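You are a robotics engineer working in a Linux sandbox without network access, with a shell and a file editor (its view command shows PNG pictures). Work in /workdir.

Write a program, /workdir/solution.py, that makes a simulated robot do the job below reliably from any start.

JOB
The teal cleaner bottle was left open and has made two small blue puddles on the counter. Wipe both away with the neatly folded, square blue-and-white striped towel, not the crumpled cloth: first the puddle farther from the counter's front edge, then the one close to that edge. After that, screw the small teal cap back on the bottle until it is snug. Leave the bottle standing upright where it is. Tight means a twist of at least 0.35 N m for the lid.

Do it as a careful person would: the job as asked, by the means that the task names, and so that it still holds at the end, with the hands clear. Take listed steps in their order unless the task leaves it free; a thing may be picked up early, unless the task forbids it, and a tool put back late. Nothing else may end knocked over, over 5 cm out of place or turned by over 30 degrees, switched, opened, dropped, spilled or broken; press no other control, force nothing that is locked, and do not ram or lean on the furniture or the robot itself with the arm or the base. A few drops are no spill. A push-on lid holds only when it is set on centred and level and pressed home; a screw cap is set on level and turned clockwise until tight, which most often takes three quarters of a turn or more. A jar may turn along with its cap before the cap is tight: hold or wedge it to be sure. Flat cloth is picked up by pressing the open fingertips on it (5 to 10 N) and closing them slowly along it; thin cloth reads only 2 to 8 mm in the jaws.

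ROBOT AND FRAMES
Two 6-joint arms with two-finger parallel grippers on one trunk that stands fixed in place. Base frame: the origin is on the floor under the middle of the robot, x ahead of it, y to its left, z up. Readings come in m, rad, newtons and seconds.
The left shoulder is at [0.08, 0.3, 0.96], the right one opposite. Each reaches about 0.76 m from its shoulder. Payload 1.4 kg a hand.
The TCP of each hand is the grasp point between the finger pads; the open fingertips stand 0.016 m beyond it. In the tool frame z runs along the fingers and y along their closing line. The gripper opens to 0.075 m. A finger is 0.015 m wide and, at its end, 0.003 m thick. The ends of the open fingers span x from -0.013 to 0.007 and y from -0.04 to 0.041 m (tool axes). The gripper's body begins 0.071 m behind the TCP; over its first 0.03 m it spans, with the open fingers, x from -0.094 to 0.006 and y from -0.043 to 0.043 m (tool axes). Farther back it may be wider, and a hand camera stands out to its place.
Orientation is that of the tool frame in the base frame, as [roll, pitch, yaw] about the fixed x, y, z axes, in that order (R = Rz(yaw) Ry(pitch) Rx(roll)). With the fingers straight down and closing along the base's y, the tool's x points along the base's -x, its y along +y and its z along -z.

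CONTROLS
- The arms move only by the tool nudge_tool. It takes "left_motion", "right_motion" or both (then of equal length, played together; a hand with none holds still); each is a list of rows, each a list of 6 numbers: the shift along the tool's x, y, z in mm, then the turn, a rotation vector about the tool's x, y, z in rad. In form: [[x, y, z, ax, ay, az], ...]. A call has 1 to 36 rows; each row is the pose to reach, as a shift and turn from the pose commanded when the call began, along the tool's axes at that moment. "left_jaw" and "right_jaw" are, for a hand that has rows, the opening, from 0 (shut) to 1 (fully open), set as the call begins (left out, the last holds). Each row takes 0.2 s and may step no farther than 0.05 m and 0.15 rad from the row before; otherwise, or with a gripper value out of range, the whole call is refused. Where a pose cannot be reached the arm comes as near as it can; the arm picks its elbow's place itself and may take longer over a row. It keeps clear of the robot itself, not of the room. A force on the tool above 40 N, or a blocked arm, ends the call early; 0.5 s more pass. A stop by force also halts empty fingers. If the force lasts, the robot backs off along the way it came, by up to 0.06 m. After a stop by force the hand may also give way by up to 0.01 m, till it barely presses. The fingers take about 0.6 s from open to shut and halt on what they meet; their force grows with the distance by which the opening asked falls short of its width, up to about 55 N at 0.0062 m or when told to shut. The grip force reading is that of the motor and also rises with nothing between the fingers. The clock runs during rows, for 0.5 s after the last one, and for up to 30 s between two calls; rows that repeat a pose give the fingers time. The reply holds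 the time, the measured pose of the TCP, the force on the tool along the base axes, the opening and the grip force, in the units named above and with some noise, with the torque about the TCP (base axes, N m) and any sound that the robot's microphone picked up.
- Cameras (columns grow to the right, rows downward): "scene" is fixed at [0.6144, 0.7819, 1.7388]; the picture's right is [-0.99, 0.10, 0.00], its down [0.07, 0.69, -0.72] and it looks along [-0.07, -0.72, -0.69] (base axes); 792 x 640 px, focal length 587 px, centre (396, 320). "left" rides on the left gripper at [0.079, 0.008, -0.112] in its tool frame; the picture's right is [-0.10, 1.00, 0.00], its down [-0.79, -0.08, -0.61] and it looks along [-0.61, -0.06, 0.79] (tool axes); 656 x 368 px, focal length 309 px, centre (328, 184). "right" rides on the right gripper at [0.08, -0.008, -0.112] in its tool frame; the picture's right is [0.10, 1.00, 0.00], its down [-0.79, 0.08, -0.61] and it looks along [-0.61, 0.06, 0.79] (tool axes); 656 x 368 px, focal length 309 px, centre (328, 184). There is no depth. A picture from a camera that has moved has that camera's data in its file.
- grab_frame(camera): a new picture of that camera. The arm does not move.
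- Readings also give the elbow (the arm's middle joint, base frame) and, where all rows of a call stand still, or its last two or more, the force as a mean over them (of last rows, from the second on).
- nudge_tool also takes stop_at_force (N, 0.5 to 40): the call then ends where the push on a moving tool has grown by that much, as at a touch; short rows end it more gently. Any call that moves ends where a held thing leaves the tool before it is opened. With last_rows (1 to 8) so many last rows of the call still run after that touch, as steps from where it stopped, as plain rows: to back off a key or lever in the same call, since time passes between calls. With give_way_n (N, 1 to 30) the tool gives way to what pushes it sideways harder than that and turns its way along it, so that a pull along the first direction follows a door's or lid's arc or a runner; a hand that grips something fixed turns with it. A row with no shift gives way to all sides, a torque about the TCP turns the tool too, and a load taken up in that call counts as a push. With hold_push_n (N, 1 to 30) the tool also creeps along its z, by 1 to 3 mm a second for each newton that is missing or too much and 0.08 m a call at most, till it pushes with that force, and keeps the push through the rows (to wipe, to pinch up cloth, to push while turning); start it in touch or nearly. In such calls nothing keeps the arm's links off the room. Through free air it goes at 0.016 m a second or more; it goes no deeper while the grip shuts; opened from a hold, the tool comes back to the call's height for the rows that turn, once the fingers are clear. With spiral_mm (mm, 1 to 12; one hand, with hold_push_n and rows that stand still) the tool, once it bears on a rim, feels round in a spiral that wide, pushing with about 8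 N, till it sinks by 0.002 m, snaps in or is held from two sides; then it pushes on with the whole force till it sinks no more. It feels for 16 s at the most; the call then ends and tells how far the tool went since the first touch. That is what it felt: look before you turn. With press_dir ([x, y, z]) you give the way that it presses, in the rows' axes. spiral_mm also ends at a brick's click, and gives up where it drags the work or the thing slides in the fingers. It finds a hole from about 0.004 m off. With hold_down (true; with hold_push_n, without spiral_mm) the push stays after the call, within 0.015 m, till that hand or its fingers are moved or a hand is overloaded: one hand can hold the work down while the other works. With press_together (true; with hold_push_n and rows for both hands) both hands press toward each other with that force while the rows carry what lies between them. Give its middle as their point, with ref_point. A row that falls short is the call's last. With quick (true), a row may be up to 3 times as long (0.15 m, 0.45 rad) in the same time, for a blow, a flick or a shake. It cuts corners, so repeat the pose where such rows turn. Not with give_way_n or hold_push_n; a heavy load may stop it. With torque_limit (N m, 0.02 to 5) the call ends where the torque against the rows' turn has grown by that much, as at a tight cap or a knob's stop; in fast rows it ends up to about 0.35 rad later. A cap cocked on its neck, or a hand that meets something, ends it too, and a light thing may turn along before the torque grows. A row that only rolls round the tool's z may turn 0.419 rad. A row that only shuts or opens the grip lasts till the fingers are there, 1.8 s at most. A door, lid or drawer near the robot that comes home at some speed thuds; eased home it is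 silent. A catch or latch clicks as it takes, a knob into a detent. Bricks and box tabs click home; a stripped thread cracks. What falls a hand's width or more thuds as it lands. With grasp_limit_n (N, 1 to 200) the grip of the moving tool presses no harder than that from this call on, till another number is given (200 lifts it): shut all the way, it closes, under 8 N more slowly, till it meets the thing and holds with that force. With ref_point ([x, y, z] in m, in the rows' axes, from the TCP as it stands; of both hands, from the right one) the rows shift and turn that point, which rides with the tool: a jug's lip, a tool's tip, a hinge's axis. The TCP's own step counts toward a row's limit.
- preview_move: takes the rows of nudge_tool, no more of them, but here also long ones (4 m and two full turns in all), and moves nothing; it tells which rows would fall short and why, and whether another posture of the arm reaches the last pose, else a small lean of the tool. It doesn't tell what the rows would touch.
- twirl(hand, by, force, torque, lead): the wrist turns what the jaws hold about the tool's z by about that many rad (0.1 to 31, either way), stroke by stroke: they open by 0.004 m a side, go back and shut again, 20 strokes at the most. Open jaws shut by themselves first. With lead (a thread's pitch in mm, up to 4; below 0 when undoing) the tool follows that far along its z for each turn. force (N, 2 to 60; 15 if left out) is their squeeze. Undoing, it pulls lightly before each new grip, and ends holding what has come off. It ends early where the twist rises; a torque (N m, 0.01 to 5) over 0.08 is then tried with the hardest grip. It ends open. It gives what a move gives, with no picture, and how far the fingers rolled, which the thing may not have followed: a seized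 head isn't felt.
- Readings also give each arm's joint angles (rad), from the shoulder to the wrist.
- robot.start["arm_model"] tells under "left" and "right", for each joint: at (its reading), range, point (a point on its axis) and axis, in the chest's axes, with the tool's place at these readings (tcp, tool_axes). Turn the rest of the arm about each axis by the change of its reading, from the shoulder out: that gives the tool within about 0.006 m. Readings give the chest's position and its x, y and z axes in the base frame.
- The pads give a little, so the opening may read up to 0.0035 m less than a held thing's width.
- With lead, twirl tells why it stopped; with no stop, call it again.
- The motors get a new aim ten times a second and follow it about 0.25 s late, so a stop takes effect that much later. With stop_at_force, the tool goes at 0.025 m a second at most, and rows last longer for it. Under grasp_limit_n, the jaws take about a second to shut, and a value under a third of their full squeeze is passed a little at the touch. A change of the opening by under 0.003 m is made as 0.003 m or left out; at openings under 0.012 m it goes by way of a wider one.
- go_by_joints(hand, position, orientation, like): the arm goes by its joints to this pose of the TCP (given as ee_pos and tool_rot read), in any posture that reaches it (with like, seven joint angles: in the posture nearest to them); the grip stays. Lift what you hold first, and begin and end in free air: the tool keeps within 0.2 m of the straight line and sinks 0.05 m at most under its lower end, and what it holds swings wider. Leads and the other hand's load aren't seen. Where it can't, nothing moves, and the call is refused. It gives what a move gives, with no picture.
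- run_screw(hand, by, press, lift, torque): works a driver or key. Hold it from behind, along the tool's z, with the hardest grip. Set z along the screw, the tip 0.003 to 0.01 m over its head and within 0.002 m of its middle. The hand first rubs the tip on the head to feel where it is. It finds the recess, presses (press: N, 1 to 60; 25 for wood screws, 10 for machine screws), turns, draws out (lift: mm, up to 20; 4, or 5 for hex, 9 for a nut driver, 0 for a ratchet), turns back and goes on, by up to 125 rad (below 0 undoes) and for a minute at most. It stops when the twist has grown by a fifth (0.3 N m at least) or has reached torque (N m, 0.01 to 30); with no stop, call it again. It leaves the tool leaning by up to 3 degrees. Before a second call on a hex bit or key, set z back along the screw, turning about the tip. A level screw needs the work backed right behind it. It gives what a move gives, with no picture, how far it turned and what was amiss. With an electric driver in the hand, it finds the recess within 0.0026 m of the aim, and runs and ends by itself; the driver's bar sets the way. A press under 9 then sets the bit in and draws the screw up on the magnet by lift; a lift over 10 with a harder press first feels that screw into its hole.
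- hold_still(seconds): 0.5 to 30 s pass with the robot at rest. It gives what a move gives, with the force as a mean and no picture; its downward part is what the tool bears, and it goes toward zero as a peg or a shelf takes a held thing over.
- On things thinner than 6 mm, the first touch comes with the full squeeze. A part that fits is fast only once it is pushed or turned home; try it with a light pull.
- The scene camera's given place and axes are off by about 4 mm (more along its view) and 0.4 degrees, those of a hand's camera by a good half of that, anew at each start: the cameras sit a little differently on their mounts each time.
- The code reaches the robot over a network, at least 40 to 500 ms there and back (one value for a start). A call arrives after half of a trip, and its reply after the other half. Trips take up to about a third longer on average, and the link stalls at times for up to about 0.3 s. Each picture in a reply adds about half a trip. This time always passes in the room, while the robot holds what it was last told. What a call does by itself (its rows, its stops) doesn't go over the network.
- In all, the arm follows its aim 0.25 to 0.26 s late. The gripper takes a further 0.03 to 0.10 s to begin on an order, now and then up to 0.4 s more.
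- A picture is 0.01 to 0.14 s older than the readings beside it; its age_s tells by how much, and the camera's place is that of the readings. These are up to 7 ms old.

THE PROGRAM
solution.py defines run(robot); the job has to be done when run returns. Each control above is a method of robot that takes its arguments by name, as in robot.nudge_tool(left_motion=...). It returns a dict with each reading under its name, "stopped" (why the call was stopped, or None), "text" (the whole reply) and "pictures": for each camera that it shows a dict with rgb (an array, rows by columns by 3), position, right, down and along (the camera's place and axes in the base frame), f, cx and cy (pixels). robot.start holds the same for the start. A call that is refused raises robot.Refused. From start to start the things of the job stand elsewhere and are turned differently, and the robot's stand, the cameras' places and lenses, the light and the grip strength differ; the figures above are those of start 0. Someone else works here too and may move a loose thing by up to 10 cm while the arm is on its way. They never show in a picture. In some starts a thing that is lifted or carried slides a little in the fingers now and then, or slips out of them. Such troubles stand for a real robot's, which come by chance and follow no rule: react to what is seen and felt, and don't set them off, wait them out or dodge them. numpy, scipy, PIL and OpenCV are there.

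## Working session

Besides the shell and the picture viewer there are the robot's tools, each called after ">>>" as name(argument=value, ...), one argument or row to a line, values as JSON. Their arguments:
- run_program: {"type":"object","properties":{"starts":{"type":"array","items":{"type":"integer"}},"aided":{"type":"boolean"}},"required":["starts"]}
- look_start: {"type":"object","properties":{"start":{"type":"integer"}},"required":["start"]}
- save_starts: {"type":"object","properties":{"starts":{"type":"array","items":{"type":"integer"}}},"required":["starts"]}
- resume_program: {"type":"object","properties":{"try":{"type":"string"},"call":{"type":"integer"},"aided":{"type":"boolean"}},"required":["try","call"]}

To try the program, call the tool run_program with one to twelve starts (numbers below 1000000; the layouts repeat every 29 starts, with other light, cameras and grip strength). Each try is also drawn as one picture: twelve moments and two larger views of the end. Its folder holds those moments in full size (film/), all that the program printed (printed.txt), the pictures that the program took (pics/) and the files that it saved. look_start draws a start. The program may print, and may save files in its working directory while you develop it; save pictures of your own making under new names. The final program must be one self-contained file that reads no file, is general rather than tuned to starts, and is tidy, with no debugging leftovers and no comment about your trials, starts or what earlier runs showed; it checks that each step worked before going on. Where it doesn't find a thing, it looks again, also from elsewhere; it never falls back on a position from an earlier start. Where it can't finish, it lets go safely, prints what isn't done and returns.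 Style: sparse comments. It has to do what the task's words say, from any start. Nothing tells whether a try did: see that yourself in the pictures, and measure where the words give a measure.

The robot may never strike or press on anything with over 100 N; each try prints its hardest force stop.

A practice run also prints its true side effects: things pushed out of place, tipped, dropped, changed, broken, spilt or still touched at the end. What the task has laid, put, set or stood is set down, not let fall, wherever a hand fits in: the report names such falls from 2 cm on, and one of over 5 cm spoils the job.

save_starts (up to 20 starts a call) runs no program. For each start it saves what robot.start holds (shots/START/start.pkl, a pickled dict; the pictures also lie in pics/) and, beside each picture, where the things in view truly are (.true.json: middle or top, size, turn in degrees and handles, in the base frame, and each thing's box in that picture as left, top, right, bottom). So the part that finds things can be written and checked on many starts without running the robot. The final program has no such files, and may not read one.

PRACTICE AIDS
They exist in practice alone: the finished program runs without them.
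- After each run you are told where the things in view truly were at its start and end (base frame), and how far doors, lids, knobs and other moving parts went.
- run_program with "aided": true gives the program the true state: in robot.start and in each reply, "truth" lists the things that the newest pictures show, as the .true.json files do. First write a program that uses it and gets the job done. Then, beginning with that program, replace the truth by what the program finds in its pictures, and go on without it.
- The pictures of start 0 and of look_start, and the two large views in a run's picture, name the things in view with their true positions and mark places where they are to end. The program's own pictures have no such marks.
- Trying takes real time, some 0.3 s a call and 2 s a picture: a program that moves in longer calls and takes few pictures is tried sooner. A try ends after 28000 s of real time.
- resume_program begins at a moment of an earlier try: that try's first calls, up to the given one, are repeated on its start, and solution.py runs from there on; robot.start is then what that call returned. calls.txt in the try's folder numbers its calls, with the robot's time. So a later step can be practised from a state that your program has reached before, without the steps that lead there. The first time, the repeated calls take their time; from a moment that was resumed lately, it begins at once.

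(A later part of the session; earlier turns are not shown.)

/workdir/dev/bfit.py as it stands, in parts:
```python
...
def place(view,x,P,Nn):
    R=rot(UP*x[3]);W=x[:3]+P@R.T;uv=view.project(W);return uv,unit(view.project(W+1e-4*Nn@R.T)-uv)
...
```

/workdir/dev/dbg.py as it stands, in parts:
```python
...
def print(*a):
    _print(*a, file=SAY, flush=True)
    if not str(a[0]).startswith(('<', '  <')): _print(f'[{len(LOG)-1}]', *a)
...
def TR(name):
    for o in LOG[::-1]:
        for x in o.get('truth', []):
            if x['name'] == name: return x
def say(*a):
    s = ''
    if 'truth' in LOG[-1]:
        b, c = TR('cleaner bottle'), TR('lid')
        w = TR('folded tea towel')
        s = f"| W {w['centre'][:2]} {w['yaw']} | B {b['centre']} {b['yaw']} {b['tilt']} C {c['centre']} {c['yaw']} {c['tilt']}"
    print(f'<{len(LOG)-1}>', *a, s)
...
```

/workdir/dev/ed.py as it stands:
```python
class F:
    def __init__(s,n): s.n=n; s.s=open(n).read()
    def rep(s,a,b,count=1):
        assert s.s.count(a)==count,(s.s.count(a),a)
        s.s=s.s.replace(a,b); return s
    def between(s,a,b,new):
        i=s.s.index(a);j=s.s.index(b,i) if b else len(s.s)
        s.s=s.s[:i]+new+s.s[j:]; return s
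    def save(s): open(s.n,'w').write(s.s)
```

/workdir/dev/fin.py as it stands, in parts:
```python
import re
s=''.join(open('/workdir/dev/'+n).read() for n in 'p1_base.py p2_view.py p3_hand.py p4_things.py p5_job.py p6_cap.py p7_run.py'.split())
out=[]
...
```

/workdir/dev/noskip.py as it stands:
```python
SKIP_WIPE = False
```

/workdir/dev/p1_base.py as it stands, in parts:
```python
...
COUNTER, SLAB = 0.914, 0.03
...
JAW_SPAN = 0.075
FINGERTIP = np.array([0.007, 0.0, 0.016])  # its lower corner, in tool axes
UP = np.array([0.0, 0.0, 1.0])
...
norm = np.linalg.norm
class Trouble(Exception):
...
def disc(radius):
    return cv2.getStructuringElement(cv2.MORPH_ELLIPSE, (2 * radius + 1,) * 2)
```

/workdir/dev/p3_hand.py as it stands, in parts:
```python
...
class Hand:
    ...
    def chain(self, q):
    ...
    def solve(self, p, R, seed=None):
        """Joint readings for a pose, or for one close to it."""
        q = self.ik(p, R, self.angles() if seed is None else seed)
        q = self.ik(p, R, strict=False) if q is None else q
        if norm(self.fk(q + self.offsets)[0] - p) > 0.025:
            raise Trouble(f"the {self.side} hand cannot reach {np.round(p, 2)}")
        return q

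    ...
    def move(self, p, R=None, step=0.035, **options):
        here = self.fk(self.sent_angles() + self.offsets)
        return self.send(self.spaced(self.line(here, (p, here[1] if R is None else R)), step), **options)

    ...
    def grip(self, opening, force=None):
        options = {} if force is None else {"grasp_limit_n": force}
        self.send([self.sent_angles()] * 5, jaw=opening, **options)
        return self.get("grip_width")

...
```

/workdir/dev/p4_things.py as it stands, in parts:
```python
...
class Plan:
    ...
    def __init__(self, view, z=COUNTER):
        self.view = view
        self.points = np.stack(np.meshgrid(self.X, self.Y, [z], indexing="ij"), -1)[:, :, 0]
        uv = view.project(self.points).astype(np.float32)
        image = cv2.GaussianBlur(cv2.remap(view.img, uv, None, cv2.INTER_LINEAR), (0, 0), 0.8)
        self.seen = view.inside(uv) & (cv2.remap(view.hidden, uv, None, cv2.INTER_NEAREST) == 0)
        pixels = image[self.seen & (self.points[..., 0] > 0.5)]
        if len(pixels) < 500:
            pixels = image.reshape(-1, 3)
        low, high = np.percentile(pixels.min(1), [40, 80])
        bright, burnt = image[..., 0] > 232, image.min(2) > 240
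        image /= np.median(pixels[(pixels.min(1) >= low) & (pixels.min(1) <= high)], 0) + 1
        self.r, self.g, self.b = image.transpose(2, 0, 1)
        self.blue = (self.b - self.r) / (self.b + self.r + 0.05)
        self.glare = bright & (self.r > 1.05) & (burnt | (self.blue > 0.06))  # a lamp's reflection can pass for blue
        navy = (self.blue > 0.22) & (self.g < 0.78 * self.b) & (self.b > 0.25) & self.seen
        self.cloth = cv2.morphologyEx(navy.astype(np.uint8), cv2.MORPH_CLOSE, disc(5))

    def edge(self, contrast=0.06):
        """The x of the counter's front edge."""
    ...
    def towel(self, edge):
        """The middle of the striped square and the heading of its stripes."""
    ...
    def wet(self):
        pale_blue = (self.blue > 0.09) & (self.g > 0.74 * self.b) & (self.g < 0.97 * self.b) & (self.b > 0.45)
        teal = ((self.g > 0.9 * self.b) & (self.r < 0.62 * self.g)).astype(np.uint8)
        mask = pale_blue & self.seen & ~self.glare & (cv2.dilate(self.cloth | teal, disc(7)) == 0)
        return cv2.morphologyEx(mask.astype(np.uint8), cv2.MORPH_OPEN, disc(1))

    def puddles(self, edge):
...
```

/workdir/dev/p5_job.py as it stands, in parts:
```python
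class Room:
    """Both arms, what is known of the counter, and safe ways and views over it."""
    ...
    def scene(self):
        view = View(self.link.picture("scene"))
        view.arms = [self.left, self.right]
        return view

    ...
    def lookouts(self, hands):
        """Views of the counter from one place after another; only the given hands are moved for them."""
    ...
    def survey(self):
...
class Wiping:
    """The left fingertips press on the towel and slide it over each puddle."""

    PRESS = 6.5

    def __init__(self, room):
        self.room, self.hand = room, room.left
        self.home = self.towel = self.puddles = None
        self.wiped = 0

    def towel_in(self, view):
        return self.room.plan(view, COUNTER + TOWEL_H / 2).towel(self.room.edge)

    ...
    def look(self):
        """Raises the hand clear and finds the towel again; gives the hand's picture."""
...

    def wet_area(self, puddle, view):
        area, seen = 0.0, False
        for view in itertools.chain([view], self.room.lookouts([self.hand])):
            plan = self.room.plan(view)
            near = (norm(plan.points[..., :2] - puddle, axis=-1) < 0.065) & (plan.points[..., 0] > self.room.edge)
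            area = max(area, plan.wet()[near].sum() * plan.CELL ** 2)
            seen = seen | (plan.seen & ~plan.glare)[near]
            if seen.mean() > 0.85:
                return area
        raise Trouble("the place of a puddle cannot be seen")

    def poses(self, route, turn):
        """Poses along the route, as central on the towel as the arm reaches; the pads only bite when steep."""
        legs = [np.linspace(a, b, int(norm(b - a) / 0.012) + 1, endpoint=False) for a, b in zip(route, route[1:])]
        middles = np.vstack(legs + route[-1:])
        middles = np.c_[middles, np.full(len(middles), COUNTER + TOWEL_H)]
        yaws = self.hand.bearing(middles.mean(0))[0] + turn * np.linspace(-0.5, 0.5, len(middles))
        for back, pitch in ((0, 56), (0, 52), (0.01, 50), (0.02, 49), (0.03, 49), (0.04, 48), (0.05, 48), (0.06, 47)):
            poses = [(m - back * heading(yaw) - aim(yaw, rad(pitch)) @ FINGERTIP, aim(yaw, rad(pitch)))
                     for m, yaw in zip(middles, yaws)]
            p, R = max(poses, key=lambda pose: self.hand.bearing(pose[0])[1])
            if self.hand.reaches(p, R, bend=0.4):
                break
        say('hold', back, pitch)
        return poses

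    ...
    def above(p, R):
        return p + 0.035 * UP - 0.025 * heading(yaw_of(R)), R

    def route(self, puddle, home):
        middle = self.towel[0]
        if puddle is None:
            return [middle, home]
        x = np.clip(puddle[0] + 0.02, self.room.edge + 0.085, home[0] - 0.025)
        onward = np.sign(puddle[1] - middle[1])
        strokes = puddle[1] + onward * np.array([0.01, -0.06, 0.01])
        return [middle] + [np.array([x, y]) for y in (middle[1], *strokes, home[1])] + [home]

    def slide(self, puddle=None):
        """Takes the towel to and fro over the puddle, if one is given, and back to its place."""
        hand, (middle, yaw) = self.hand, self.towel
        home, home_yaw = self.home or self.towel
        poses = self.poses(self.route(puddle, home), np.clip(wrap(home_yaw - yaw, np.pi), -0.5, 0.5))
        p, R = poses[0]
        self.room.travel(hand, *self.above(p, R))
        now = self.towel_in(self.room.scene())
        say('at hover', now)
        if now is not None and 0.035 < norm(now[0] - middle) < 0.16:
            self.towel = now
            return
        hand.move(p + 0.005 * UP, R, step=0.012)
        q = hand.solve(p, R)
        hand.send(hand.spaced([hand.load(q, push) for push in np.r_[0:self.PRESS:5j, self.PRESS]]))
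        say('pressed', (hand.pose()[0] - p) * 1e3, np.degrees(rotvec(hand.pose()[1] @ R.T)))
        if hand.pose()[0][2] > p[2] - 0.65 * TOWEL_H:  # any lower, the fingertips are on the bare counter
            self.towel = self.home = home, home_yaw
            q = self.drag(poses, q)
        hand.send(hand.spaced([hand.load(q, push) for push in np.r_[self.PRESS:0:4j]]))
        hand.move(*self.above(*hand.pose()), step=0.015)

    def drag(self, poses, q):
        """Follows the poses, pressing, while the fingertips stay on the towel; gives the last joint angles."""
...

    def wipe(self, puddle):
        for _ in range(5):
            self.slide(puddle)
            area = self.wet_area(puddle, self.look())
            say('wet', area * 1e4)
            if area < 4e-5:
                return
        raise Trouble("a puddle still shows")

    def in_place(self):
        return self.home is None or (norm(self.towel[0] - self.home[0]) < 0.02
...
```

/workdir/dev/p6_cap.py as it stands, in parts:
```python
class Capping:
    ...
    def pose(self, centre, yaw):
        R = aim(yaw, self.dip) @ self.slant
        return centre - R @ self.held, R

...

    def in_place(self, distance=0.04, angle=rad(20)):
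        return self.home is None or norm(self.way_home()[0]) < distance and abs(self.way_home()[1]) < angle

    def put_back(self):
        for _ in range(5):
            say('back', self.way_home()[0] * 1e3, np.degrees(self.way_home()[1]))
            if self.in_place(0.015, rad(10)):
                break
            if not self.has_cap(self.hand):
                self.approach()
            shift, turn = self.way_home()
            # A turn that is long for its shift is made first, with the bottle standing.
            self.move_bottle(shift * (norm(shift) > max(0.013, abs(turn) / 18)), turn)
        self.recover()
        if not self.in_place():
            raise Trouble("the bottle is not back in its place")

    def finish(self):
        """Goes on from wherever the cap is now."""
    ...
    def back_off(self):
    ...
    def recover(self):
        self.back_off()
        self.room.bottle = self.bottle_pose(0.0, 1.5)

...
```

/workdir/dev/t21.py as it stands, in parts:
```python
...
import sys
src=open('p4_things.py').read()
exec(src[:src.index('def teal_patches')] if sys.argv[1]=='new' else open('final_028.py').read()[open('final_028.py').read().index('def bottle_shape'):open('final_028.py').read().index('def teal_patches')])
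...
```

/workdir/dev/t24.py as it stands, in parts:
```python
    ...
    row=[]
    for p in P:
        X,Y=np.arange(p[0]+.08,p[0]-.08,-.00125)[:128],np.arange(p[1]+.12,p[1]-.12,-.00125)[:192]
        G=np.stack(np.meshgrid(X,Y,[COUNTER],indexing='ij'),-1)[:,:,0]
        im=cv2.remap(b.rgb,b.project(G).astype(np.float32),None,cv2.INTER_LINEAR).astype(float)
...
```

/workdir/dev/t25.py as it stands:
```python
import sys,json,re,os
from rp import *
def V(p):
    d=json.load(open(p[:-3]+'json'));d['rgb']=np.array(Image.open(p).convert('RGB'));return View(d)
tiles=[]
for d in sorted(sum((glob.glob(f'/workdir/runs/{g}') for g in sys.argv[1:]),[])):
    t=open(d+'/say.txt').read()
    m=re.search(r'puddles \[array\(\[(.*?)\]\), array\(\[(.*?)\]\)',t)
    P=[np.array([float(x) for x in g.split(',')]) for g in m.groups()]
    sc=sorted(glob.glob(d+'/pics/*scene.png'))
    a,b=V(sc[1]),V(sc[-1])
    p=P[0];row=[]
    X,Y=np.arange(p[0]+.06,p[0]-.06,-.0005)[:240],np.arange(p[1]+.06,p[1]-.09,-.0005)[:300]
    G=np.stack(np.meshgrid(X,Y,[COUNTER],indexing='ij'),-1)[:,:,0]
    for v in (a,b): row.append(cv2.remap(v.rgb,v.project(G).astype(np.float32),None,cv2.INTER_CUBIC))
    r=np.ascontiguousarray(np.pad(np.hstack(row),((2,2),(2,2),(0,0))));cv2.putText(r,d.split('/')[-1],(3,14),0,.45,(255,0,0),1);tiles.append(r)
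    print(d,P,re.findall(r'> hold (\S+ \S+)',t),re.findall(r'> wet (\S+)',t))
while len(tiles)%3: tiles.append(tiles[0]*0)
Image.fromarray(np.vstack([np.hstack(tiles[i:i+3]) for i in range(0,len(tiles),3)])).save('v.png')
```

```bash
cd /workdir/dev; cp p5_job.py p5_044.txt; cat > /tmp/e.py <<'EOF'
from ed import F
f=F('p4_things.py')
f.rep('''        self.cloth = cv2.morphologyEx(navy.astype(np.uint8), cv2.MORPH_CLOSE, disc(5))
''','''        self.cloth = cv2.morphologyEx(navy.astype(np.uint8), cv2.MORPH_CLOSE, disc(5))
        self.things = self.cloth | (self.g > 0.9 * self.b) & (self.r < 0.62 * self.g)
''')
f.rep('''        teal = ((self.g > 0.9 * self.b) & (self.r < 0.62 * self.g)).astype(np.uint8)
        mask = pale_blue & self.seen & ~self.glare & (cv2.dilate(self.cloth | teal, disc(7)) == 0)
        return cv2.morphologyEx(mask.astype(np.uint8), cv2.MORPH_OPEN, disc(1))
''','''        mask = pale_blue & self.seen & ~self.glare & (cv2.dilate(self.things, disc(7)) == 0)
        return cv2.morphologyEx(mask.astype(np.uint8), cv2.MORPH_OPEN, disc(1))

    def streaks(self):
        """Blue traces too thin or faint to count as wet."""
        other = cv2.dilate(self.things | self.glare | ~self.seen | (self.b < 0.45), disc(5))
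        return (cv2.morphologyEx(self.blue, cv2.MORPH_TOPHAT, disc(4)) > 0.03) & (self.blue > 0.02) & (other == 0)
''').save()
f=F('p5_job.py')
f.rep('    PRESS = 6.5\n','    PRESS, SPREAD = 8.0, 0.05\n')
f.between('    def wet_area(','    def poses(','''    def remains(self, puddle, view):
        """The wet area at a puddle's place, and that of streaks where the towel may have pushed them."""
        areas, seen = np.zeros(2), False
        for view in itertools.chain([view], self.room.lookouts([self.hand])):
            plan = self.room.plan(view)
            away = (plan.points[..., :2] - puddle) * [1, np.sign(puddle[1] - self.towel[0][1])]
            near = (norm(away, axis=-1) < 0.065) & (plan.points[..., 0] > self.room.edge)
            swept = np.all(np.abs(away - [0, 0.045]) < [0.045, 0.085], -1)
            areas = np.maximum(areas, [plan.wet()[near].sum(), plan.streaks()[swept].sum()])
            seen = seen | (plan.seen & ~plan.glare)[near]
            if seen.mean() > 0.85:
                return areas * plan.CELL ** 2
        raise Trouble("the place of a puddle cannot be seen")

''')
f.between('    def route(','        poses = self.poses(','''    def route(self, puddle, beyond, home):
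        """The fingertips' way. They creep ahead on the towel, so they start behind its middle."""
        middle = self.towel[0]
        if puddle is None:
            return [middle, home]
        x = np.clip(puddle[0] + 0.02, self.room.edge + 0.085, home[0] - 0.025)
        way = puddle[1] - middle[1]
        start, end = middle - [0, 0.11 * way], home - [0, 0.11 * way]
        strokes = puddle[1] + np.sign(way) * np.array([0.0, -0.05, beyond])
        return [start] + [np.array([x, y]) for y in (start[1], *strokes, end[1])] + [end]

    def slide(self, puddle=None, beyond=0.0):
        """Takes the towel to and fro over the puddle, if one is given, and back to its place."""
        hand, (middle, yaw) = self.hand, self.towel
        home, home_yaw = self.home or self.towel
''')
f.rep('self.route(puddle, home)','self.route(puddle, beyond, home)')
f.rep('''        hand.move(p + 0.005 * UP, R, step=0.012)
        q = hand.solve(p, R)''','''        hand.move(p + 0.005 * UP, R, step=0.012, jaw=self.SPREAD)
        q = hand.solve(p, R)''')
f.rep('''        hand.move(*self.above(*hand.pose()), step=0.015)
''','''        hand.move(*self.above(*hand.pose()), step=0.015)
        hand.grip(JAW_SPAN)
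''')
f.between('    def wipe(','    def in_place(','''    def wipe(self, puddle):
        for attempt in range(5):
            self.slide(puddle, beyond=0.03 + 0.012 * min(attempt, 2))
            wet, streaks = self.remains(puddle, self.look())
            say('wet', wet * 1e4, streaks * 1e4)
            if wet < 4e-5 and (streaks < 2e-5 or attempt > 1):
                return
        raise Trouble("a puddle still shows")

''').save()
F('p6_cap.py').rep('''        self.recover()
        if not self.in_place():''','''        felt = self.room.bottle
        self.recover()
        if norm((self.room.bottle - felt)[:2]) < 0.055:  # the hand on the cap measures better than a view from afar
            self.room.bottle[:2] = felt[:2]
        if not self.in_place():''').save()
EOF
PYTHONPATH=. python3 /tmp/e.py; cat > e13.py <<'EOF'


def run(robot):
    room = Room(robot)
    w = Wiping(room)
    drag = w.drag

    def mark(tag):
        room.scene()
        t = TR('folded tea towel')
        p, R = w.hand.pose()
        tip = p + R @ FINGERTIP
        say(tag, 'tip-towel', ((tip[:2] - t['centre'][:2]) * 1e3).round(), 'z', round((tip[2] - COUNTER) * 1e3, 1))

    def watched(poses, q):
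        k = int(np.argmin([p[1] for p, _ in poses]))
        mark('start')
        if 0 < k < len(poses) - 1:
            q = drag(poses[:k + 1], q)
            mark('end of stroke')
            poses = poses[k:]
        q = drag(poses, q)
        mark('home')
        return q

    w.drag = watched
    room.survey()
    w.finish()
    w.back_off()
    room.scene(); say('end')
EOF
./mk.sh p4_things.py p5_job.py p6_cap.py e13.py noskip.py dbg.py; echo ok
```

```text
ok
```

>>> run_program(
  starts=[100,128,157,217,266,3122,3267,3049,173,20,2903,2904],
  aided=true,
)

```text
start 100: the program ran to its end; ended at 95 s after 58 calls; force stops 0; side effects: none; picture: runs/047_start100/film.png
truly, at the start (base frame, m): folded tea towel middle [0.73, 0.35, 0.922], turned -90.0 degrees; cleaner bottle middle [0.66, -0.236, 1.038], turned -20.0 degrees; lid middle [0.6, -0.03, 0.926], turned -90.0 degrees; utensil drawer middle [0.738, 0.278, 0.727], slid to 0.0 (shut 0.0, open 0.42); towel drawer middle [0.737, -0.39, 0.725], slid to 0.0 (shut 0.0, open 0.42)
truly, at the end (base frame, m): folded tea towel middle [0.724, 0.338, 0.922], turned -92.0 degrees; cleaner bottle middle [0.66, -0.236, 1.038], turned -20.0 degrees
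truly, parts that move: utensil drawer slides from 0 (shut) to 420 (open) mm: 0 at the start, 0 to 0 on the way, 0 at the end; towel drawer slides from 0 (shut) to 420 (open) mm: 0 at the start, 0 to 0 on the way, 0 at the end

start 128: the program ran to its end; ended at 129 s after 83 calls; force stops 0; side effects: none; picture: runs/047_start128/film.png
truly, at the start (base frame, m): folded tea towel middle [0.68, 0.3, 0.922], turned -90.0 degrees; cleaner bottle middle [0.627, -0.282, 1.038], turned 148.0 degrees; lid middle [0.55, -0.08, 0.926], turned -90.0 degrees; utensil drawer middle [0.688, 0.228, 0.727], slid to 0.0 (shut 0.0, open 0.42); towel drawer middle [0.687, -0.44, 0.725], slid to 0.0 (shut 0.0, open 0.42); dish cloth middle [0.702, 0.532, 0.927], its own corners [[0.622, 0.569, 0.915], [0.635, 0.51, 0.916], [0.769, 0.43, 0.915], [0.778, 0.639, 0.915]], 53% lying open
truly, at the end (base frame, m): folded tea towel middle [0.68, 0.293, 0.922], turned -99.0 degrees; cleaner bottle middle [0.627, -0.282, 1.038], turned 148.0 degrees; lid middle [0.55, -0.08, 0.926], turned -90.0 degrees
truly, parts that move: utensil drawer slides from 0 (shut) to 420 (open) mm: 0 at the start, 0 to 0 on the way, 0 at the end; towel drawer slides from 0 (shut) to 420 (open) mm: 0 at the start, 0 to 0 on the way, 0 at the end

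start 157: the program ran to its end; ended at 103 s after 70 calls; force stops 0; side effects: none; picture: runs/047_start157/film.png
truly, at the start (base frame, m): folded tea towel middle [0.68, 0.3, 0.922], turned -90.0 degrees; cleaner bottle middle [0.627, -0.282, 1.038], turned 148.0 degrees; lid middle [0.55, -0.08, 0.926], turned -90.0 degrees; utensil drawer middle [0.688, 0.228, 0.727], slid to 0.0 (shut 0.0, open 0.42); towel drawer middle [0.687, -0.44, 0.725], slid to 0.0 (shut 0.0, open 0.42); dish cloth middle [0.702, 0.532, 0.927], its own corners [[0.622, 0.569, 0.915], [0.635, 0.51, 0.916], [0.769, 0.43, 0.915], [0.778, 0.639, 0.915]], 53% lying open; mug middle [0.805, -0.38, 0.961], turned -120.0 degrees
truly, at the end (base frame, m): folded tea towel middle [0.682, 0.293, 0.922], turned -95.0 degrees; cleaner bottle middle [0.627, -0.282, 1.038], turned 148.0 degrees; lid middle [0.55, -0.08, 0.926], turned -90.0 degrees
truly, parts that move: utensil drawer slides from 0 (shut) to 420 (open) mm: 0 at the start, 0 to 0 on the way, 0 at the end; towel drawer slides from 0 (shut) to 420 (open) mm: 0 at the start, 0 to 0 on the way, 0 at the end

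start 217: the program ran to its end; ended at 134 s after 70 calls; force stops 0; side effects: none; picture: runs/047_start217/film.png
truly, at the start (base frame, m): folded tea towel middle [0.68, 0.3, 0.922], turned -90.0 degrees; cleaner bottle middle [0.533, -0.304, 1.038], turned -158.0 degrees; lid middle [0.55, -0.08, 0.926], turned -90.0 degrees; utensil drawer middle [0.688, 0.228, 0.727], slid to 0.0 (shut 0.0, open 0.42); dish cloth middle [0.702, 0.532, 0.927], its own corners [[0.622, 0.569, 0.915], [0.635, 0.51, 0.916], [0.769, 0.43, 0.915], [0.778, 0.639, 0.915]], 53% lying open; towel drawer middle [0.687, -0.44, 0.725], slid to 0.0 (shut 0.0, open 0.42)
truly, at the end (base frame, m): folded tea towel middle [0.679, 0.299, 0.922], turned -93.0 degrees; cleaner bottle middle [0.533, -0.304, 1.038], turned -158.0 degrees; lid middle [0.55, -0.08, 0.926], turned -90.0 degrees
truly, parts that move: utensil drawer slides from 0 (shut) to 420 (open) mm: 0 at the start, 0 to 0 on the way, 0 at the end; towel drawer slides from 0 (shut) to 420 (open) mm: 0 at the start, 0 to 0 on the way, 0 at the end

start 266: the program ran to its end; ended at 107 s after 70 calls; force stops 0; side effects: none; picture: runs/047_start266/film.png
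truly, at the start (base frame, m): folded tea towel middle [0.68, 0.3, 0.922], turned -90.0 degrees; cleaner bottle middle [0.564, -0.193, 1.038], turned 2.0 degrees; lid middle [0.55, -0.08, 0.926], turned -90.0 degrees; utensil drawer middle [0.688, 0.228, 0.727], slid to 0.0 (shut 0.0, open 0.42); towel drawer middle [0.687, -0.44, 0.725], slid to 0.0 (shut 0.0, open 0.42); dish cloth middle [0.702, 0.532, 0.927], its own corners [[0.622, 0.569, 0.915], [0.635, 0.51, 0.916], [0.769, 0.43, 0.915], [0.778, 0.639, 0.915]], 53% lying open; mug middle [0.805, -0.38, 0.961], turned -120.0 degrees
truly, at the end (base frame, m): folded tea towel middle [0.682, 0.292, 0.922], turned -91.0 degrees; cleaner bottle middle [0.564, -0.193, 1.038], turned 2.0 degrees; lid middle [0.55, -0.08, 0.926], turned -90.0 degrees
truly, parts that move: utensil drawer slides from 0 (shut) to 420 (open) mm: 0 at the start, 0 to 0 on the way, 0 at the end; towel drawer slides from 0 (shut) to 420 (open) mm: 0 at the start, 0 to 0 on the way, 0 at the end

start 3122: the program ran to its end; ended at 102 s after 57 calls; force stops 0; side effects: none; picture: runs/047_start3122/film.png
truly, at the start (base frame, m): folded tea towel middle [0.68, 0.3, 0.922], turned -90.0 degrees; cleaner bottle middle [0.55, -0.199, 1.038], turned -82.0 degrees; lid middle [0.55, -0.08, 0.926], turned -90.0 degrees; utensil drawer middle [0.688, 0.228, 0.727], slid to 0.0 (shut 0.0, open 0.42); towel drawer middle [0.687, -0.44, 0.725], slid to 0.0 (shut 0.0, open 0.42); dish cloth middle [0.702, 0.532, 0.927], its own corners [[0.622, 0.569, 0.915], [0.635, 0.51, 0.916], [0.769, 0.43, 0.915], [0.778, 0.639, 0.915]], 53% lying open; mug middle [0.805, -0.38, 0.961], turned -120.0 degrees
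truly, at the end (base frame, m): folded tea towel middle [0.682, 0.289, 0.922], turned -94.0 degrees; cleaner bottle middle [0.55, -0.199, 1.038], turned -82.0 degrees; lid middle [0.55, -0.08, 0.926], turned -90.0 degrees
truly, parts that move: utensil drawer slides from 0 (shut) to 420 (open) mm: 0 at the start, 0 to 0 on the way, 0 at the end; towel drawer slides from 0 (shut) to 420 (open) mm: 0 at the start, 0 to 0 on the way, 0 at the end

start 3267: the program ran to its end; ended at 96 s after 57 calls; force stops 0; side effects: none; picture: runs/047_start3267/film.png
truly, at the start (base frame, m): folded tea towel middle [0.68, 0.3, 0.922], turned -90.0 degrees; cleaner bottle middle [0.55, -0.199, 1.038], turned -82.0 degrees; lid middle [0.55, -0.08, 0.926], turned -90.0 degrees; utensil drawer middle [0.688, 0.228, 0.727], slid to 0.0 (shut 0.0, open 0.42); towel drawer middle [0.687, -0.44, 0.725], slid to 0.0 (shut 0.0, open 0.42); dish cloth middle [0.702, 0.532, 0.927], its own corners [[0.622, 0.569, 0.915], [0.635, 0.51, 0.916], [0.769, 0.43, 0.915], [0.778, 0.639, 0.915]], 53% lying open; mug middle [0.805, -0.38, 0.961], turned -120.0 degrees
truly, at the end (base frame, m): folded tea towel middle [0.686, 0.291, 0.922], turned -96.0 degrees; cleaner bottle middle [0.55, -0.199, 1.038], turned -82.0 degrees; lid middle [0.55, -0.08, 0.926], turned -90.0 degrees
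truly, parts that move: utensil drawer slides from 0 (shut) to 420 (open) mm: 0 at the start, 0 to 0 on the way, 0 at the end; towel drawer slides from 0 (shut) to 420 (open) mm: 0 at the start, 0 to 0 on the way, 0 at the end

start 3049: the program ran to its end; ended at 96 s after 70 calls; force stops 0; side effects: none; picture: runs/047_start3049/film.png
truly, at the start (base frame, m): folded tea towel middle [0.53, 0.25, 0.922], turned -90.0 degrees; cleaner bottle middle [0.617, -0.27, 1.038], turned 69.0 degrees; dish cloth middle [0.552, 0.482, 0.927], its own corners [[0.472, 0.519, 0.915], [0.485, 0.46, 0.916], [0.619, 0.38, 0.915], [0.628, 0.589, 0.915]], 53% lying open; lid middle [0.4, -0.13, 0.926], turned -90.0 degrees; utensil drawer middle [0.538, 0.178, 0.727], slid to 0.0 (shut 0.0, open 0.42); towel drawer middle [0.537, -0.49, 0.725], slid to 0.0 (shut 0.0, open 0.42)
truly, at the end (base frame, m): folded tea towel middle [0.532, 0.239, 0.922], turned -90.0 degrees; cleaner bottle middle [0.617, -0.27, 1.038], turned 69.0 degrees; lid middle [0.4, -0.13, 0.926], turned -90.0 degrees; dish cloth middle [0.552, 0.482, 0.927], its own corners [[0.472, 0.519, 0.915], [0.485, 0.46, 0.916], [0.619, 0.38, 0.915], [0.628, 0.589, 0.915]], 53% lying open; utensil drawer middle [0.538, 0.178, 0.727], slid to 0.0 (shut 0.0, open 0.42); mug middle [0.655, -0.43, 0.961], turned -120.0 degrees
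truly, parts that move: utensil drawer slides from 0 (shut) to 420 (open) mm: 0 at the start, 0 to 0 on the way, 0 at the end; towel drawer slides from 0 (shut) to 420 (open) mm: 0 at the start, 0 to 0 on the way, 0 at the end

start 173: the program ran to its end; ended at 107 s after 71 calls; force stops 0; side effects: none; picture: runs/047_start173/film.png
truly, at the start (base frame, m): folded tea towel middle [0.68, 0.35, 0.922], turned -90.0 degrees; cleaner bottle middle [0.644, -0.054, 1.038], turned -94.0 degrees; lid middle [0.55, -0.03, 0.926], turned -90.0 degrees; utensil drawer middle [0.688, 0.278, 0.727], slid to 0.0 (shut 0.0, open 0.42); towel drawer middle [0.687, -0.39, 0.725], slid to 0.0 (shut 0.0, open 0.42); dish cloth middle [0.702, 0.582, 0.927], its own corners [[0.622, 0.619, 0.915], [0.635, 0.56, 0.916], [0.769, 0.48, 0.915], [0.778, 0.689, 0.915]], 53% lying open; mug middle [0.805, -0.33, 0.961], turned -120.0 degrees
truly, at the end (base frame, m): folded tea towel middle [0.677, 0.344, 0.922], turned -93.0 degrees; cleaner bottle middle [0.644, -0.054, 1.038], turned -94.0 degrees; lid middle [0.55, -0.03, 0.926], turned -90.0 degrees
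truly, parts that move: utensil drawer slides from 0 (shut) to 420 (open) mm: 0 at the start, 0 to 0 on the way, 0 at the end; towel drawer slides from 0 (shut) to 420 (open) mm: 0 at the start, 0 to 0 on the way, 0 at the end

start 20: the program ran to its end; ended at 117 s after 71 calls; force stops 0; side effects: none; picture: runs/047_start20/film.png
truly, at the start (base frame, m): folded tea towel middle [0.68, 0.2, 0.922], turned -90.0 degrees; cleaner bottle middle [0.587, -0.272, 1.038], turned 175.0 degrees; lid middle [0.55, -0.18, 0.926], turned -90.0 degrees; utensil drawer middle [0.688, 0.128, 0.727], slid to 0.0 (shut 0.0, open 0.42)
truly, at the end (base frame, m): folded tea towel middle [0.679, 0.21, 0.922], turned -87.0 degrees; cleaner bottle middle [0.587, -0.272, 1.038], turned 175.0 degrees; lid middle [0.55, -0.18, 0.926], turned -90.0 degrees
truly, parts that move: utensil drawer slides from 0 (shut) to 420 (open) mm: 0 at the start, 0 to 0 on the way, 0 at the end

start 2903: the program ran to its end; ended at 210 s after 119 calls; force stops 0; side effects: none; picture: runs/047_start2903/film.png
truly, at the start (base frame, m): folded tea towel middle [0.53, 0.25, 0.922], turned -90.0 degrees; cleaner bottle middle [0.532, -0.206, 1.038], turned -30.0 degrees; dish cloth middle [0.552, 0.482, 0.927], its own corners [[0.472, 0.519, 0.915], [0.485, 0.46, 0.916], [0.619, 0.38, 0.915], [0.628, 0.589, 0.915]], 53% lying open; lid middle [0.4, -0.13, 0.926], turned -90.0 degrees; utensil drawer middle [0.538, 0.178, 0.727], slid to 0.0 (shut 0.0, open 0.42); towel drawer middle [0.537, -0.49, 0.725], slid to 0.0 (shut 0.0, open 0.42); mug middle [0.655, -0.43, 0.961], turned -120.0 degrees
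truly, at the end (base frame, m): folded tea towel middle [0.528, 0.24, 0.922], turned -90.0 degrees; cleaner bottle middle [0.532, -0.206, 1.038], turned -30.0 degrees; lid middle [0.4, -0.13, 0.926], turned -90.0 degrees; dish cloth middle [0.552, 0.482, 0.927], its own corners [[0.472, 0.519, 0.915], [0.485, 0.46, 0.916], [0.619, 0.38, 0.915], [0.628, 0.589, 0.915]], 53% lying open; utensil drawer middle [0.538, 0.178, 0.727], slid to 0.0 (shut 0.0, open 0.42); mug middle [0.655, -0.43, 0.961], turned -120.0 degrees
truly, parts that move: utensil drawer slides from 0 (shut) to 420 (open) mm: 0 at the start, 0 to 0 on the way, 0 at the end; towel drawer slides from 0 (shut) to 420 (open) mm: 0 at the start, 0 to 0 on the way, 0 at the end; front box flap turns from 0 (shut) to 190 (open) degrees: 1.9 at the start, 1.9 to 1.9 on the way, 1.9 at the end

start 2904: the program ran to its end; ended at 185 s after 102 calls; force stops 0; side effects: none; picture: runs/047_start2904/film.png
truly, at the start (base frame, m): folded tea towel middle [0.53, 0.25, 0.922], turned -90.0 degrees; cleaner bottle middle [0.617, -0.27, 1.038], turned 69.0 degrees; dish cloth middle [0.552, 0.482, 0.927], its own corners [[0.472, 0.519, 0.915], [0.485, 0.46, 0.916], [0.619, 0.38, 0.915], [0.628, 0.589, 0.915]], 53% lying open; lid middle [0.4, -0.13, 0.926], turned -90.0 degrees; utensil drawer middle [0.538, 0.178, 0.727], slid to 0.0 (shut 0.0, open 0.42); towel drawer middle [0.537, -0.49, 0.725], slid to 0.0 (shut 0.0, open 0.42); mug middle [0.655, -0.43, 0.961], turned -120.0 degrees
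truly, at the end (base frame, m): folded tea towel middle [0.527, 0.233, 0.922], turned -98.0 degrees; cleaner bottle middle [0.617, -0.27, 1.038], turned 69.0 degrees; lid middle [0.4, -0.13, 0.926], turned -90.0 degrees; dish cloth middle [0.552, 0.482, 0.927], its own corners [[0.472, 0.519, 0.915], [0.485, 0.46, 0.916], [0.619, 0.38, 0.915], [0.628, 0.589, 0.915]], 53% lying open; utensil drawer middle [0.538, 0.178, 0.727], slid to 0.0 (shut 0.0, open 0.42); mug middle [0.655, -0.43, 0.961], turned -120.0 degrees
truly, parts that move: utensil drawer slides from 0 (shut) to 420 (open) mm: 0 at the start, 0 to 0 on the way, 0 at the end; towel drawer slides from 0 (shut) to 420 (open) mm: 0 at the start, 0 to 0 on the way, 0 at the end
```

```bash
cd /workdir/dev; for d in ../runs/047_*; do echo; echo == $d; grep -E "> (start|end of|home|hold|wet|puddles)|Trouble" $d/say.txt | sed -E "s/\| B.*//; s/ +/ /g; s/array//g" | awk '/puddles/{sub(/\| W.*/,""); printf "%s",$0; next} /hold/{printf "\n%s %s ", $3,$4; next} /wet/{printf " WET %.2f %.2f", $3,$4; next} {sub(/.*tip-towel/,""); sub(/\| W /,""); printf "%s;", $0}'; done; echo; python3 - <<'EOF'
s=open('t25.py').read()
s=s.replace("p=P[0];row=[]\n","row=[]\n    for p in P:\n").replace("    X,Y=np.arange(p[0]+.06,p[0]-.06,-.0005)[:240],np.arange(p[1]+.06,p[1]-.09,-.0005)[:300]\n    G=","      X,Y=np.arange(p[0]+.055,p[0]-.06,-.0007)[:156],np.arange(p[1]+.05,p[1]-.16,-.0007)[:290]\n      G=").replace("    for v in (a,b): row","      for v in (b,): row").replace("    print(d,P","    0 and print(d,P")
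s=s.replace("np.hstack(row),","np.clip((np.hstack(row)-np.median(np.hstack(row),(0,1)))*3+170,0,255).astype(np.uint8),")
open('t30.py','w').write(s)
EOF
python3 t30.py '047_*'
```

```text
== ../runs/047_start100
<7> puddles [([0.7142, 0.1592]), ([0.59 , 0.2644])] 
0.06 47  [-54. -4.] z 14.8 [0.73, 0.35] -90.0 ; [-49. -27.] z 15.5 [0.702, 0.165] -78.0 ; [-51. 17.] z 15.2 [0.728, 0.328] -99.0 ; WET 0.00 0.00
0.06 47  [-53. -14.] z 15.2 [0.728, 0.328] -98.0 ; [-50. -28.] z 15.2 [0.598, 0.264] -91.0 ; [-47. -17.] z 15.0 [0.723, 0.338] -92.0 ; WET 0.00 0.00
== ../runs/047_start128
<7> puddles [([0.6646, 0.1137]), ([0.5368, 0.2127])] 
0.02 49  [-19. -10.] z 15.7 [0.68, 0.3] -90.0 ; [-18. -32.] z 16.5 [0.659, 0.12] -80.0 ; [-22. 15.] z 15.7 [0.686, 0.269] -93.0 ; WET 0.00 0.00
0.02 49  [-18. -29.] z 15.3 [0.687, 0.269] -93.0 ; [-27. -16.] z 15.6 [0.563, 0.201] -98.0 ; [-24. 10.] z 15.6 [0.687, 0.26] -112.0 ; WET 0.00 0.00
0.02 49  [-17. -17.] z 15.5 [0.687, 0.259] -112.0 ; [-13. -16.] z 15.5 [0.684, 0.279] -105.0 ;
0.01 50  [ -8. -29.] z 15.3 [0.682, 0.279] -105.0 ; [ -4. -26.] z 15.5 [0.681, 0.292] -99.0 ;
== ../runs/047_start157
<7> puddles [([0.653 , 0.1138]), ([0.5236, 0.2121])] 
0.01 50  [-26. -9.] z 14.8 [0.68, 0.3] -90.0 ; [-25. -32.] z 15.8 [0.659, 0.12] -77.0 ; [-29. 17.] z 14.9 [0.685, 0.268] -93.0 ; WET 0.00 0.00
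0.01 50  [-26. -28.] z 15.2 [0.686, 0.268] -93.0 ; [-33. -30.] z 14.6 [0.566, 0.215] -96.0 ; [-28. -11.] z 14.9 [0.684, 0.281] -103.0 ; WET 0.00 0.00
0.01 50  [-25. -27.] z 14.9 [0.685, 0.281] -103.0 ; [-22. -24.] z 14.8 [0.682, 0.293] -95.0 ;
== ../runs/047_start173
<7> puddles [([0.6657, 0.1713]), ([0.5352, 0.2719])] 
0.01 50  [-13. 16.] z 20.4 [0.685, 0.35] -90.0 ; [-24. 5.] z 20.4 [0.668, 0.14] -71.0 ; [-9. 40.] z 31.8 [0.68, 0.319] -79.0 ; WET 0.00 0.00
0.01 50  [-9. 6.] z 19.3 [0.682, 0.32] -79.0 ; [-18. 4.] z 18.2 [0.559, 0.239] -83.0 ; [-1. 20.] z 19.0 [0.667, 0.333] -93.0 ; WET 0.00 0.00
0.01 50  [-8. -8.] z 18.3 [0.669, 0.333] -93.0 ; [-6. -4.] z 18.5 [0.674, 0.343] -93.0 ;
== ../runs/047_start20
<7> puddles [([0.6637, 0.0264]), ([0.5325, 0.125 ])] 
0.05 48  [-52. 49.] z 14.7 [0.68, 0.2] -90.0 ; [-66. -11.] z 16.1 [0.672, 0.023] -55.0 ; [-51. 46.] z 14.0 [0.676, 0.19] -82.0 ; WET 0.00 0.00
0.01 50  [-11. 14.] z 14.9 [0.677, 0.192] -83.0 ; [-20. -1.] z 16.0 [0.561, 0.099] -73.0 ; [-8. 23.] z 14.9 [0.675, 0.196] -86.0 ; WET 0.00 0.00
0.01 50  [-8. -6.] z 14.6 [0.674, 0.196] -86.0 ; [-8. -1.] z 14.7 [0.677, 0.209] -87.0 ;
== ../runs/047_start217
<7> puddles [([0.657 , 0.1134]), ([0.5284, 0.2101])] 
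0.01 50  [-19. -10.] z 15.0 [0.68, 0.3] -90.0 ; [-24. -39.] z 15.8 [0.663, 0.127] -83.0 ; [-28. 4.] z 15.0 [0.69, 0.28] -98.0 ; WET 0.00 0.00
0.01 50  [-19. -26.] z 14.8 [0.69, 0.28] -98.0 ; [-27. -38.] z 15.1 [0.565, 0.22] -94.0 ; [-22. -23.] z 15.0 [0.683, 0.293] -101.0 ; WET 0.00 0.00
0.01 50  [-17. -31.] z 15.0 [0.683, 0.292] -101.0 ; [-13. -28.] z 15.1 [0.679, 0.298] -94.0 ;
== ../runs/047_start266
<7> puddles [([0.6558, 0.1138]), ([0.5279, 0.2124])] 
0.01 50  [-22. -10.] z 17.0 [0.681, 0.3] -90.0 ; [-27. -31.] z 17.7 [0.663, 0.117] -85.0 ; [-28. 12.] z 16.8 [0.687, 0.272] -97.0 ; WET 0.00 0.00
0.01 50  [-22. -27.] z 17.3 [0.687, 0.272] -97.0 ; [-27. -29.] z 16.6 [0.563, 0.214] -95.0 ; [-21. -11.] z 17.0 [0.68, 0.281] -97.0 ; WET 0.00 0.00
0.01 50  [-23. -30.] z 16.9 [0.681, 0.281] -97.0 ; [-20. -27.] z 16.8 [0.68, 0.291] -92.0 ;
== ../runs/047_start2903
<12> puddles [([0.5133, 0.0908]), ([0.3822, 0.1902])] 
0 56  [-1. 22.] z 17.9 [0.53, 0.25] -90.0 ; [-11. 12.] z 19.8 [0.515, 0.052] -86.0 ; [-4. 46.] z 16.9 [0.525, 0.215] -85.0 ; WET 0.00 4.04
0 56  [-0. 24.] z 18.2 [0.526, 0.216] -86.0 ; [-10. 11.] z 20.1 [0.514, 0.041] -82.0 ; [-3. 48.] z 16.5 [0.522, 0.209] -83.0 ; WET 0.00 3.64
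0 56  [ 1. 21.] z 18.2 [0.523, 0.21] -83.0 ; [-8. 9.] z 20.2 [0.512, 0.031] -81.0 ; [-1. 48.] z 16.7 [0.52, 0.208] -81.0 ; WET 0.00 3.44
0 56  [-0. 4.] z 18.2 [0.521, 0.209] -81.0 ; [-13. 6.] z 19.9 [0.414, 0.155] -84.0 ; [ 3. 22.] z 17.9 [0.52, 0.229] -93.0 ; WET 0.00 0.00
0 56  [-3. -0.] z 18.3 [0.52, 0.229] -93.0 ; [-2. 7.] z 17.5 [0.527, 0.239] -90.0 ;
== ../runs/047_start2904
<7> puddles [([0.5163, 0.0946]), ([0.3844, 0.1964])] 
0 56  [ 0. 27.] z 16.5 [0.53, 0.25] -90.0 ; [-6. 16.] z 16.9 [0.512, 0.05] -84.0 ; [-2. 50.] z 15.6 [0.528, 0.218] -85.0 ; WET 0.00 3.32
0 56  [ 2. 32.] z 16.4 [0.529, 0.218] -86.0 ; [-4. 16.] z 16.8 [0.509, 0.038] -84.0 ; [ 3. 51.] z 15.3 [0.521, 0.213] -87.0 ; WET 0.00 4.40
0 56  [ 2. 24.] z 16.3 [0.523, 0.214] -87.0 ; [-3. 15.] z 16.8 [0.509, 0.028] -86.0 ; [ 3. 51.] z 15.2 [0.522, 0.212] -88.0 ; WET 0.00 4.64
0 56  [2. 5.] z 16.4 [0.523, 0.212] -88.0 ; [-12. 2.] z 16.9 [0.415, 0.165] -90.0 ; [ 2. 24.] z 16.4 [0.526, 0.233] -98.0 ; WET 0.00 0.00
== ../runs/047_start3049
<7> puddles [([0.5126, 0.0803]), ([0.3832, 0.1813])] 
0 56  [2. 6.] z 16.7 [0.53, 0.25] -90.0 ; [ -7. -10.] z 17.2 [0.514, 0.063] -88.0 ; [-1. 30.] z 16.6 [0.531, 0.222] -91.0 ; WET 0.00 0.00
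0 56  [ 1. -8.] z 16.8 [0.532, 0.222] -91.0 ; [-11. -11.] z 17.3 [0.412, 0.164] -91.0 ; [ 0. 12.] z 16.6 [0.529, 0.226] -93.0 ; WET 0.00 0.00
0 56  [ 1. -12.] z 16.6 [0.529, 0.226] -93.0 ; [ 1. -5.] z 16.6 [0.532, 0.238] -90.0 ;
== ../runs/047_start3122
<7> puddles [([0.6655, 0.1249]), ([0.5353, 0.2228])] 
0.02 49  [-23. 5.] z 17.2 [0.68, 0.3] -90.0 ; [-19. -24.] z 16.0 [0.657, 0.125] -76.0 ; [-22. 23.] z 17.3 [0.684, 0.278] -99.0 ; WET 0.00 0.00
0.02 49  [-20. -7.] z 17.1 [0.686, 0.278] -99.0 ; [-23. -21.] z 15.1 [0.558, 0.217] -92.0 ; [-19. -5.] z 16.9 [0.682, 0.289] -94.0 ; WET 0.00 0.00
== ../runs/047_start3267
<7> puddles [([0.6542, 0.1266]), ([0.5248, 0.2261])] 
0.01 50  [-22. 7.] z 16.5 [0.68, 0.3] -90.0 ; [-19. -27.] z 15.4 [0.656, 0.128] -76.0 ; [-23. 18.] z 16.8 [0.685, 0.283] -98.0 ; WET 0.00 0.00
0.01 50  [-25. -7.] z 16.3 [0.685, 0.284] -98.0 ; [-31. -23.] z 14.1 [0.564, 0.222] -92.0 ; [-23. -3.] z 16.4 [0.685, 0.291] -96.0 ; WET 0.00 0.00
```

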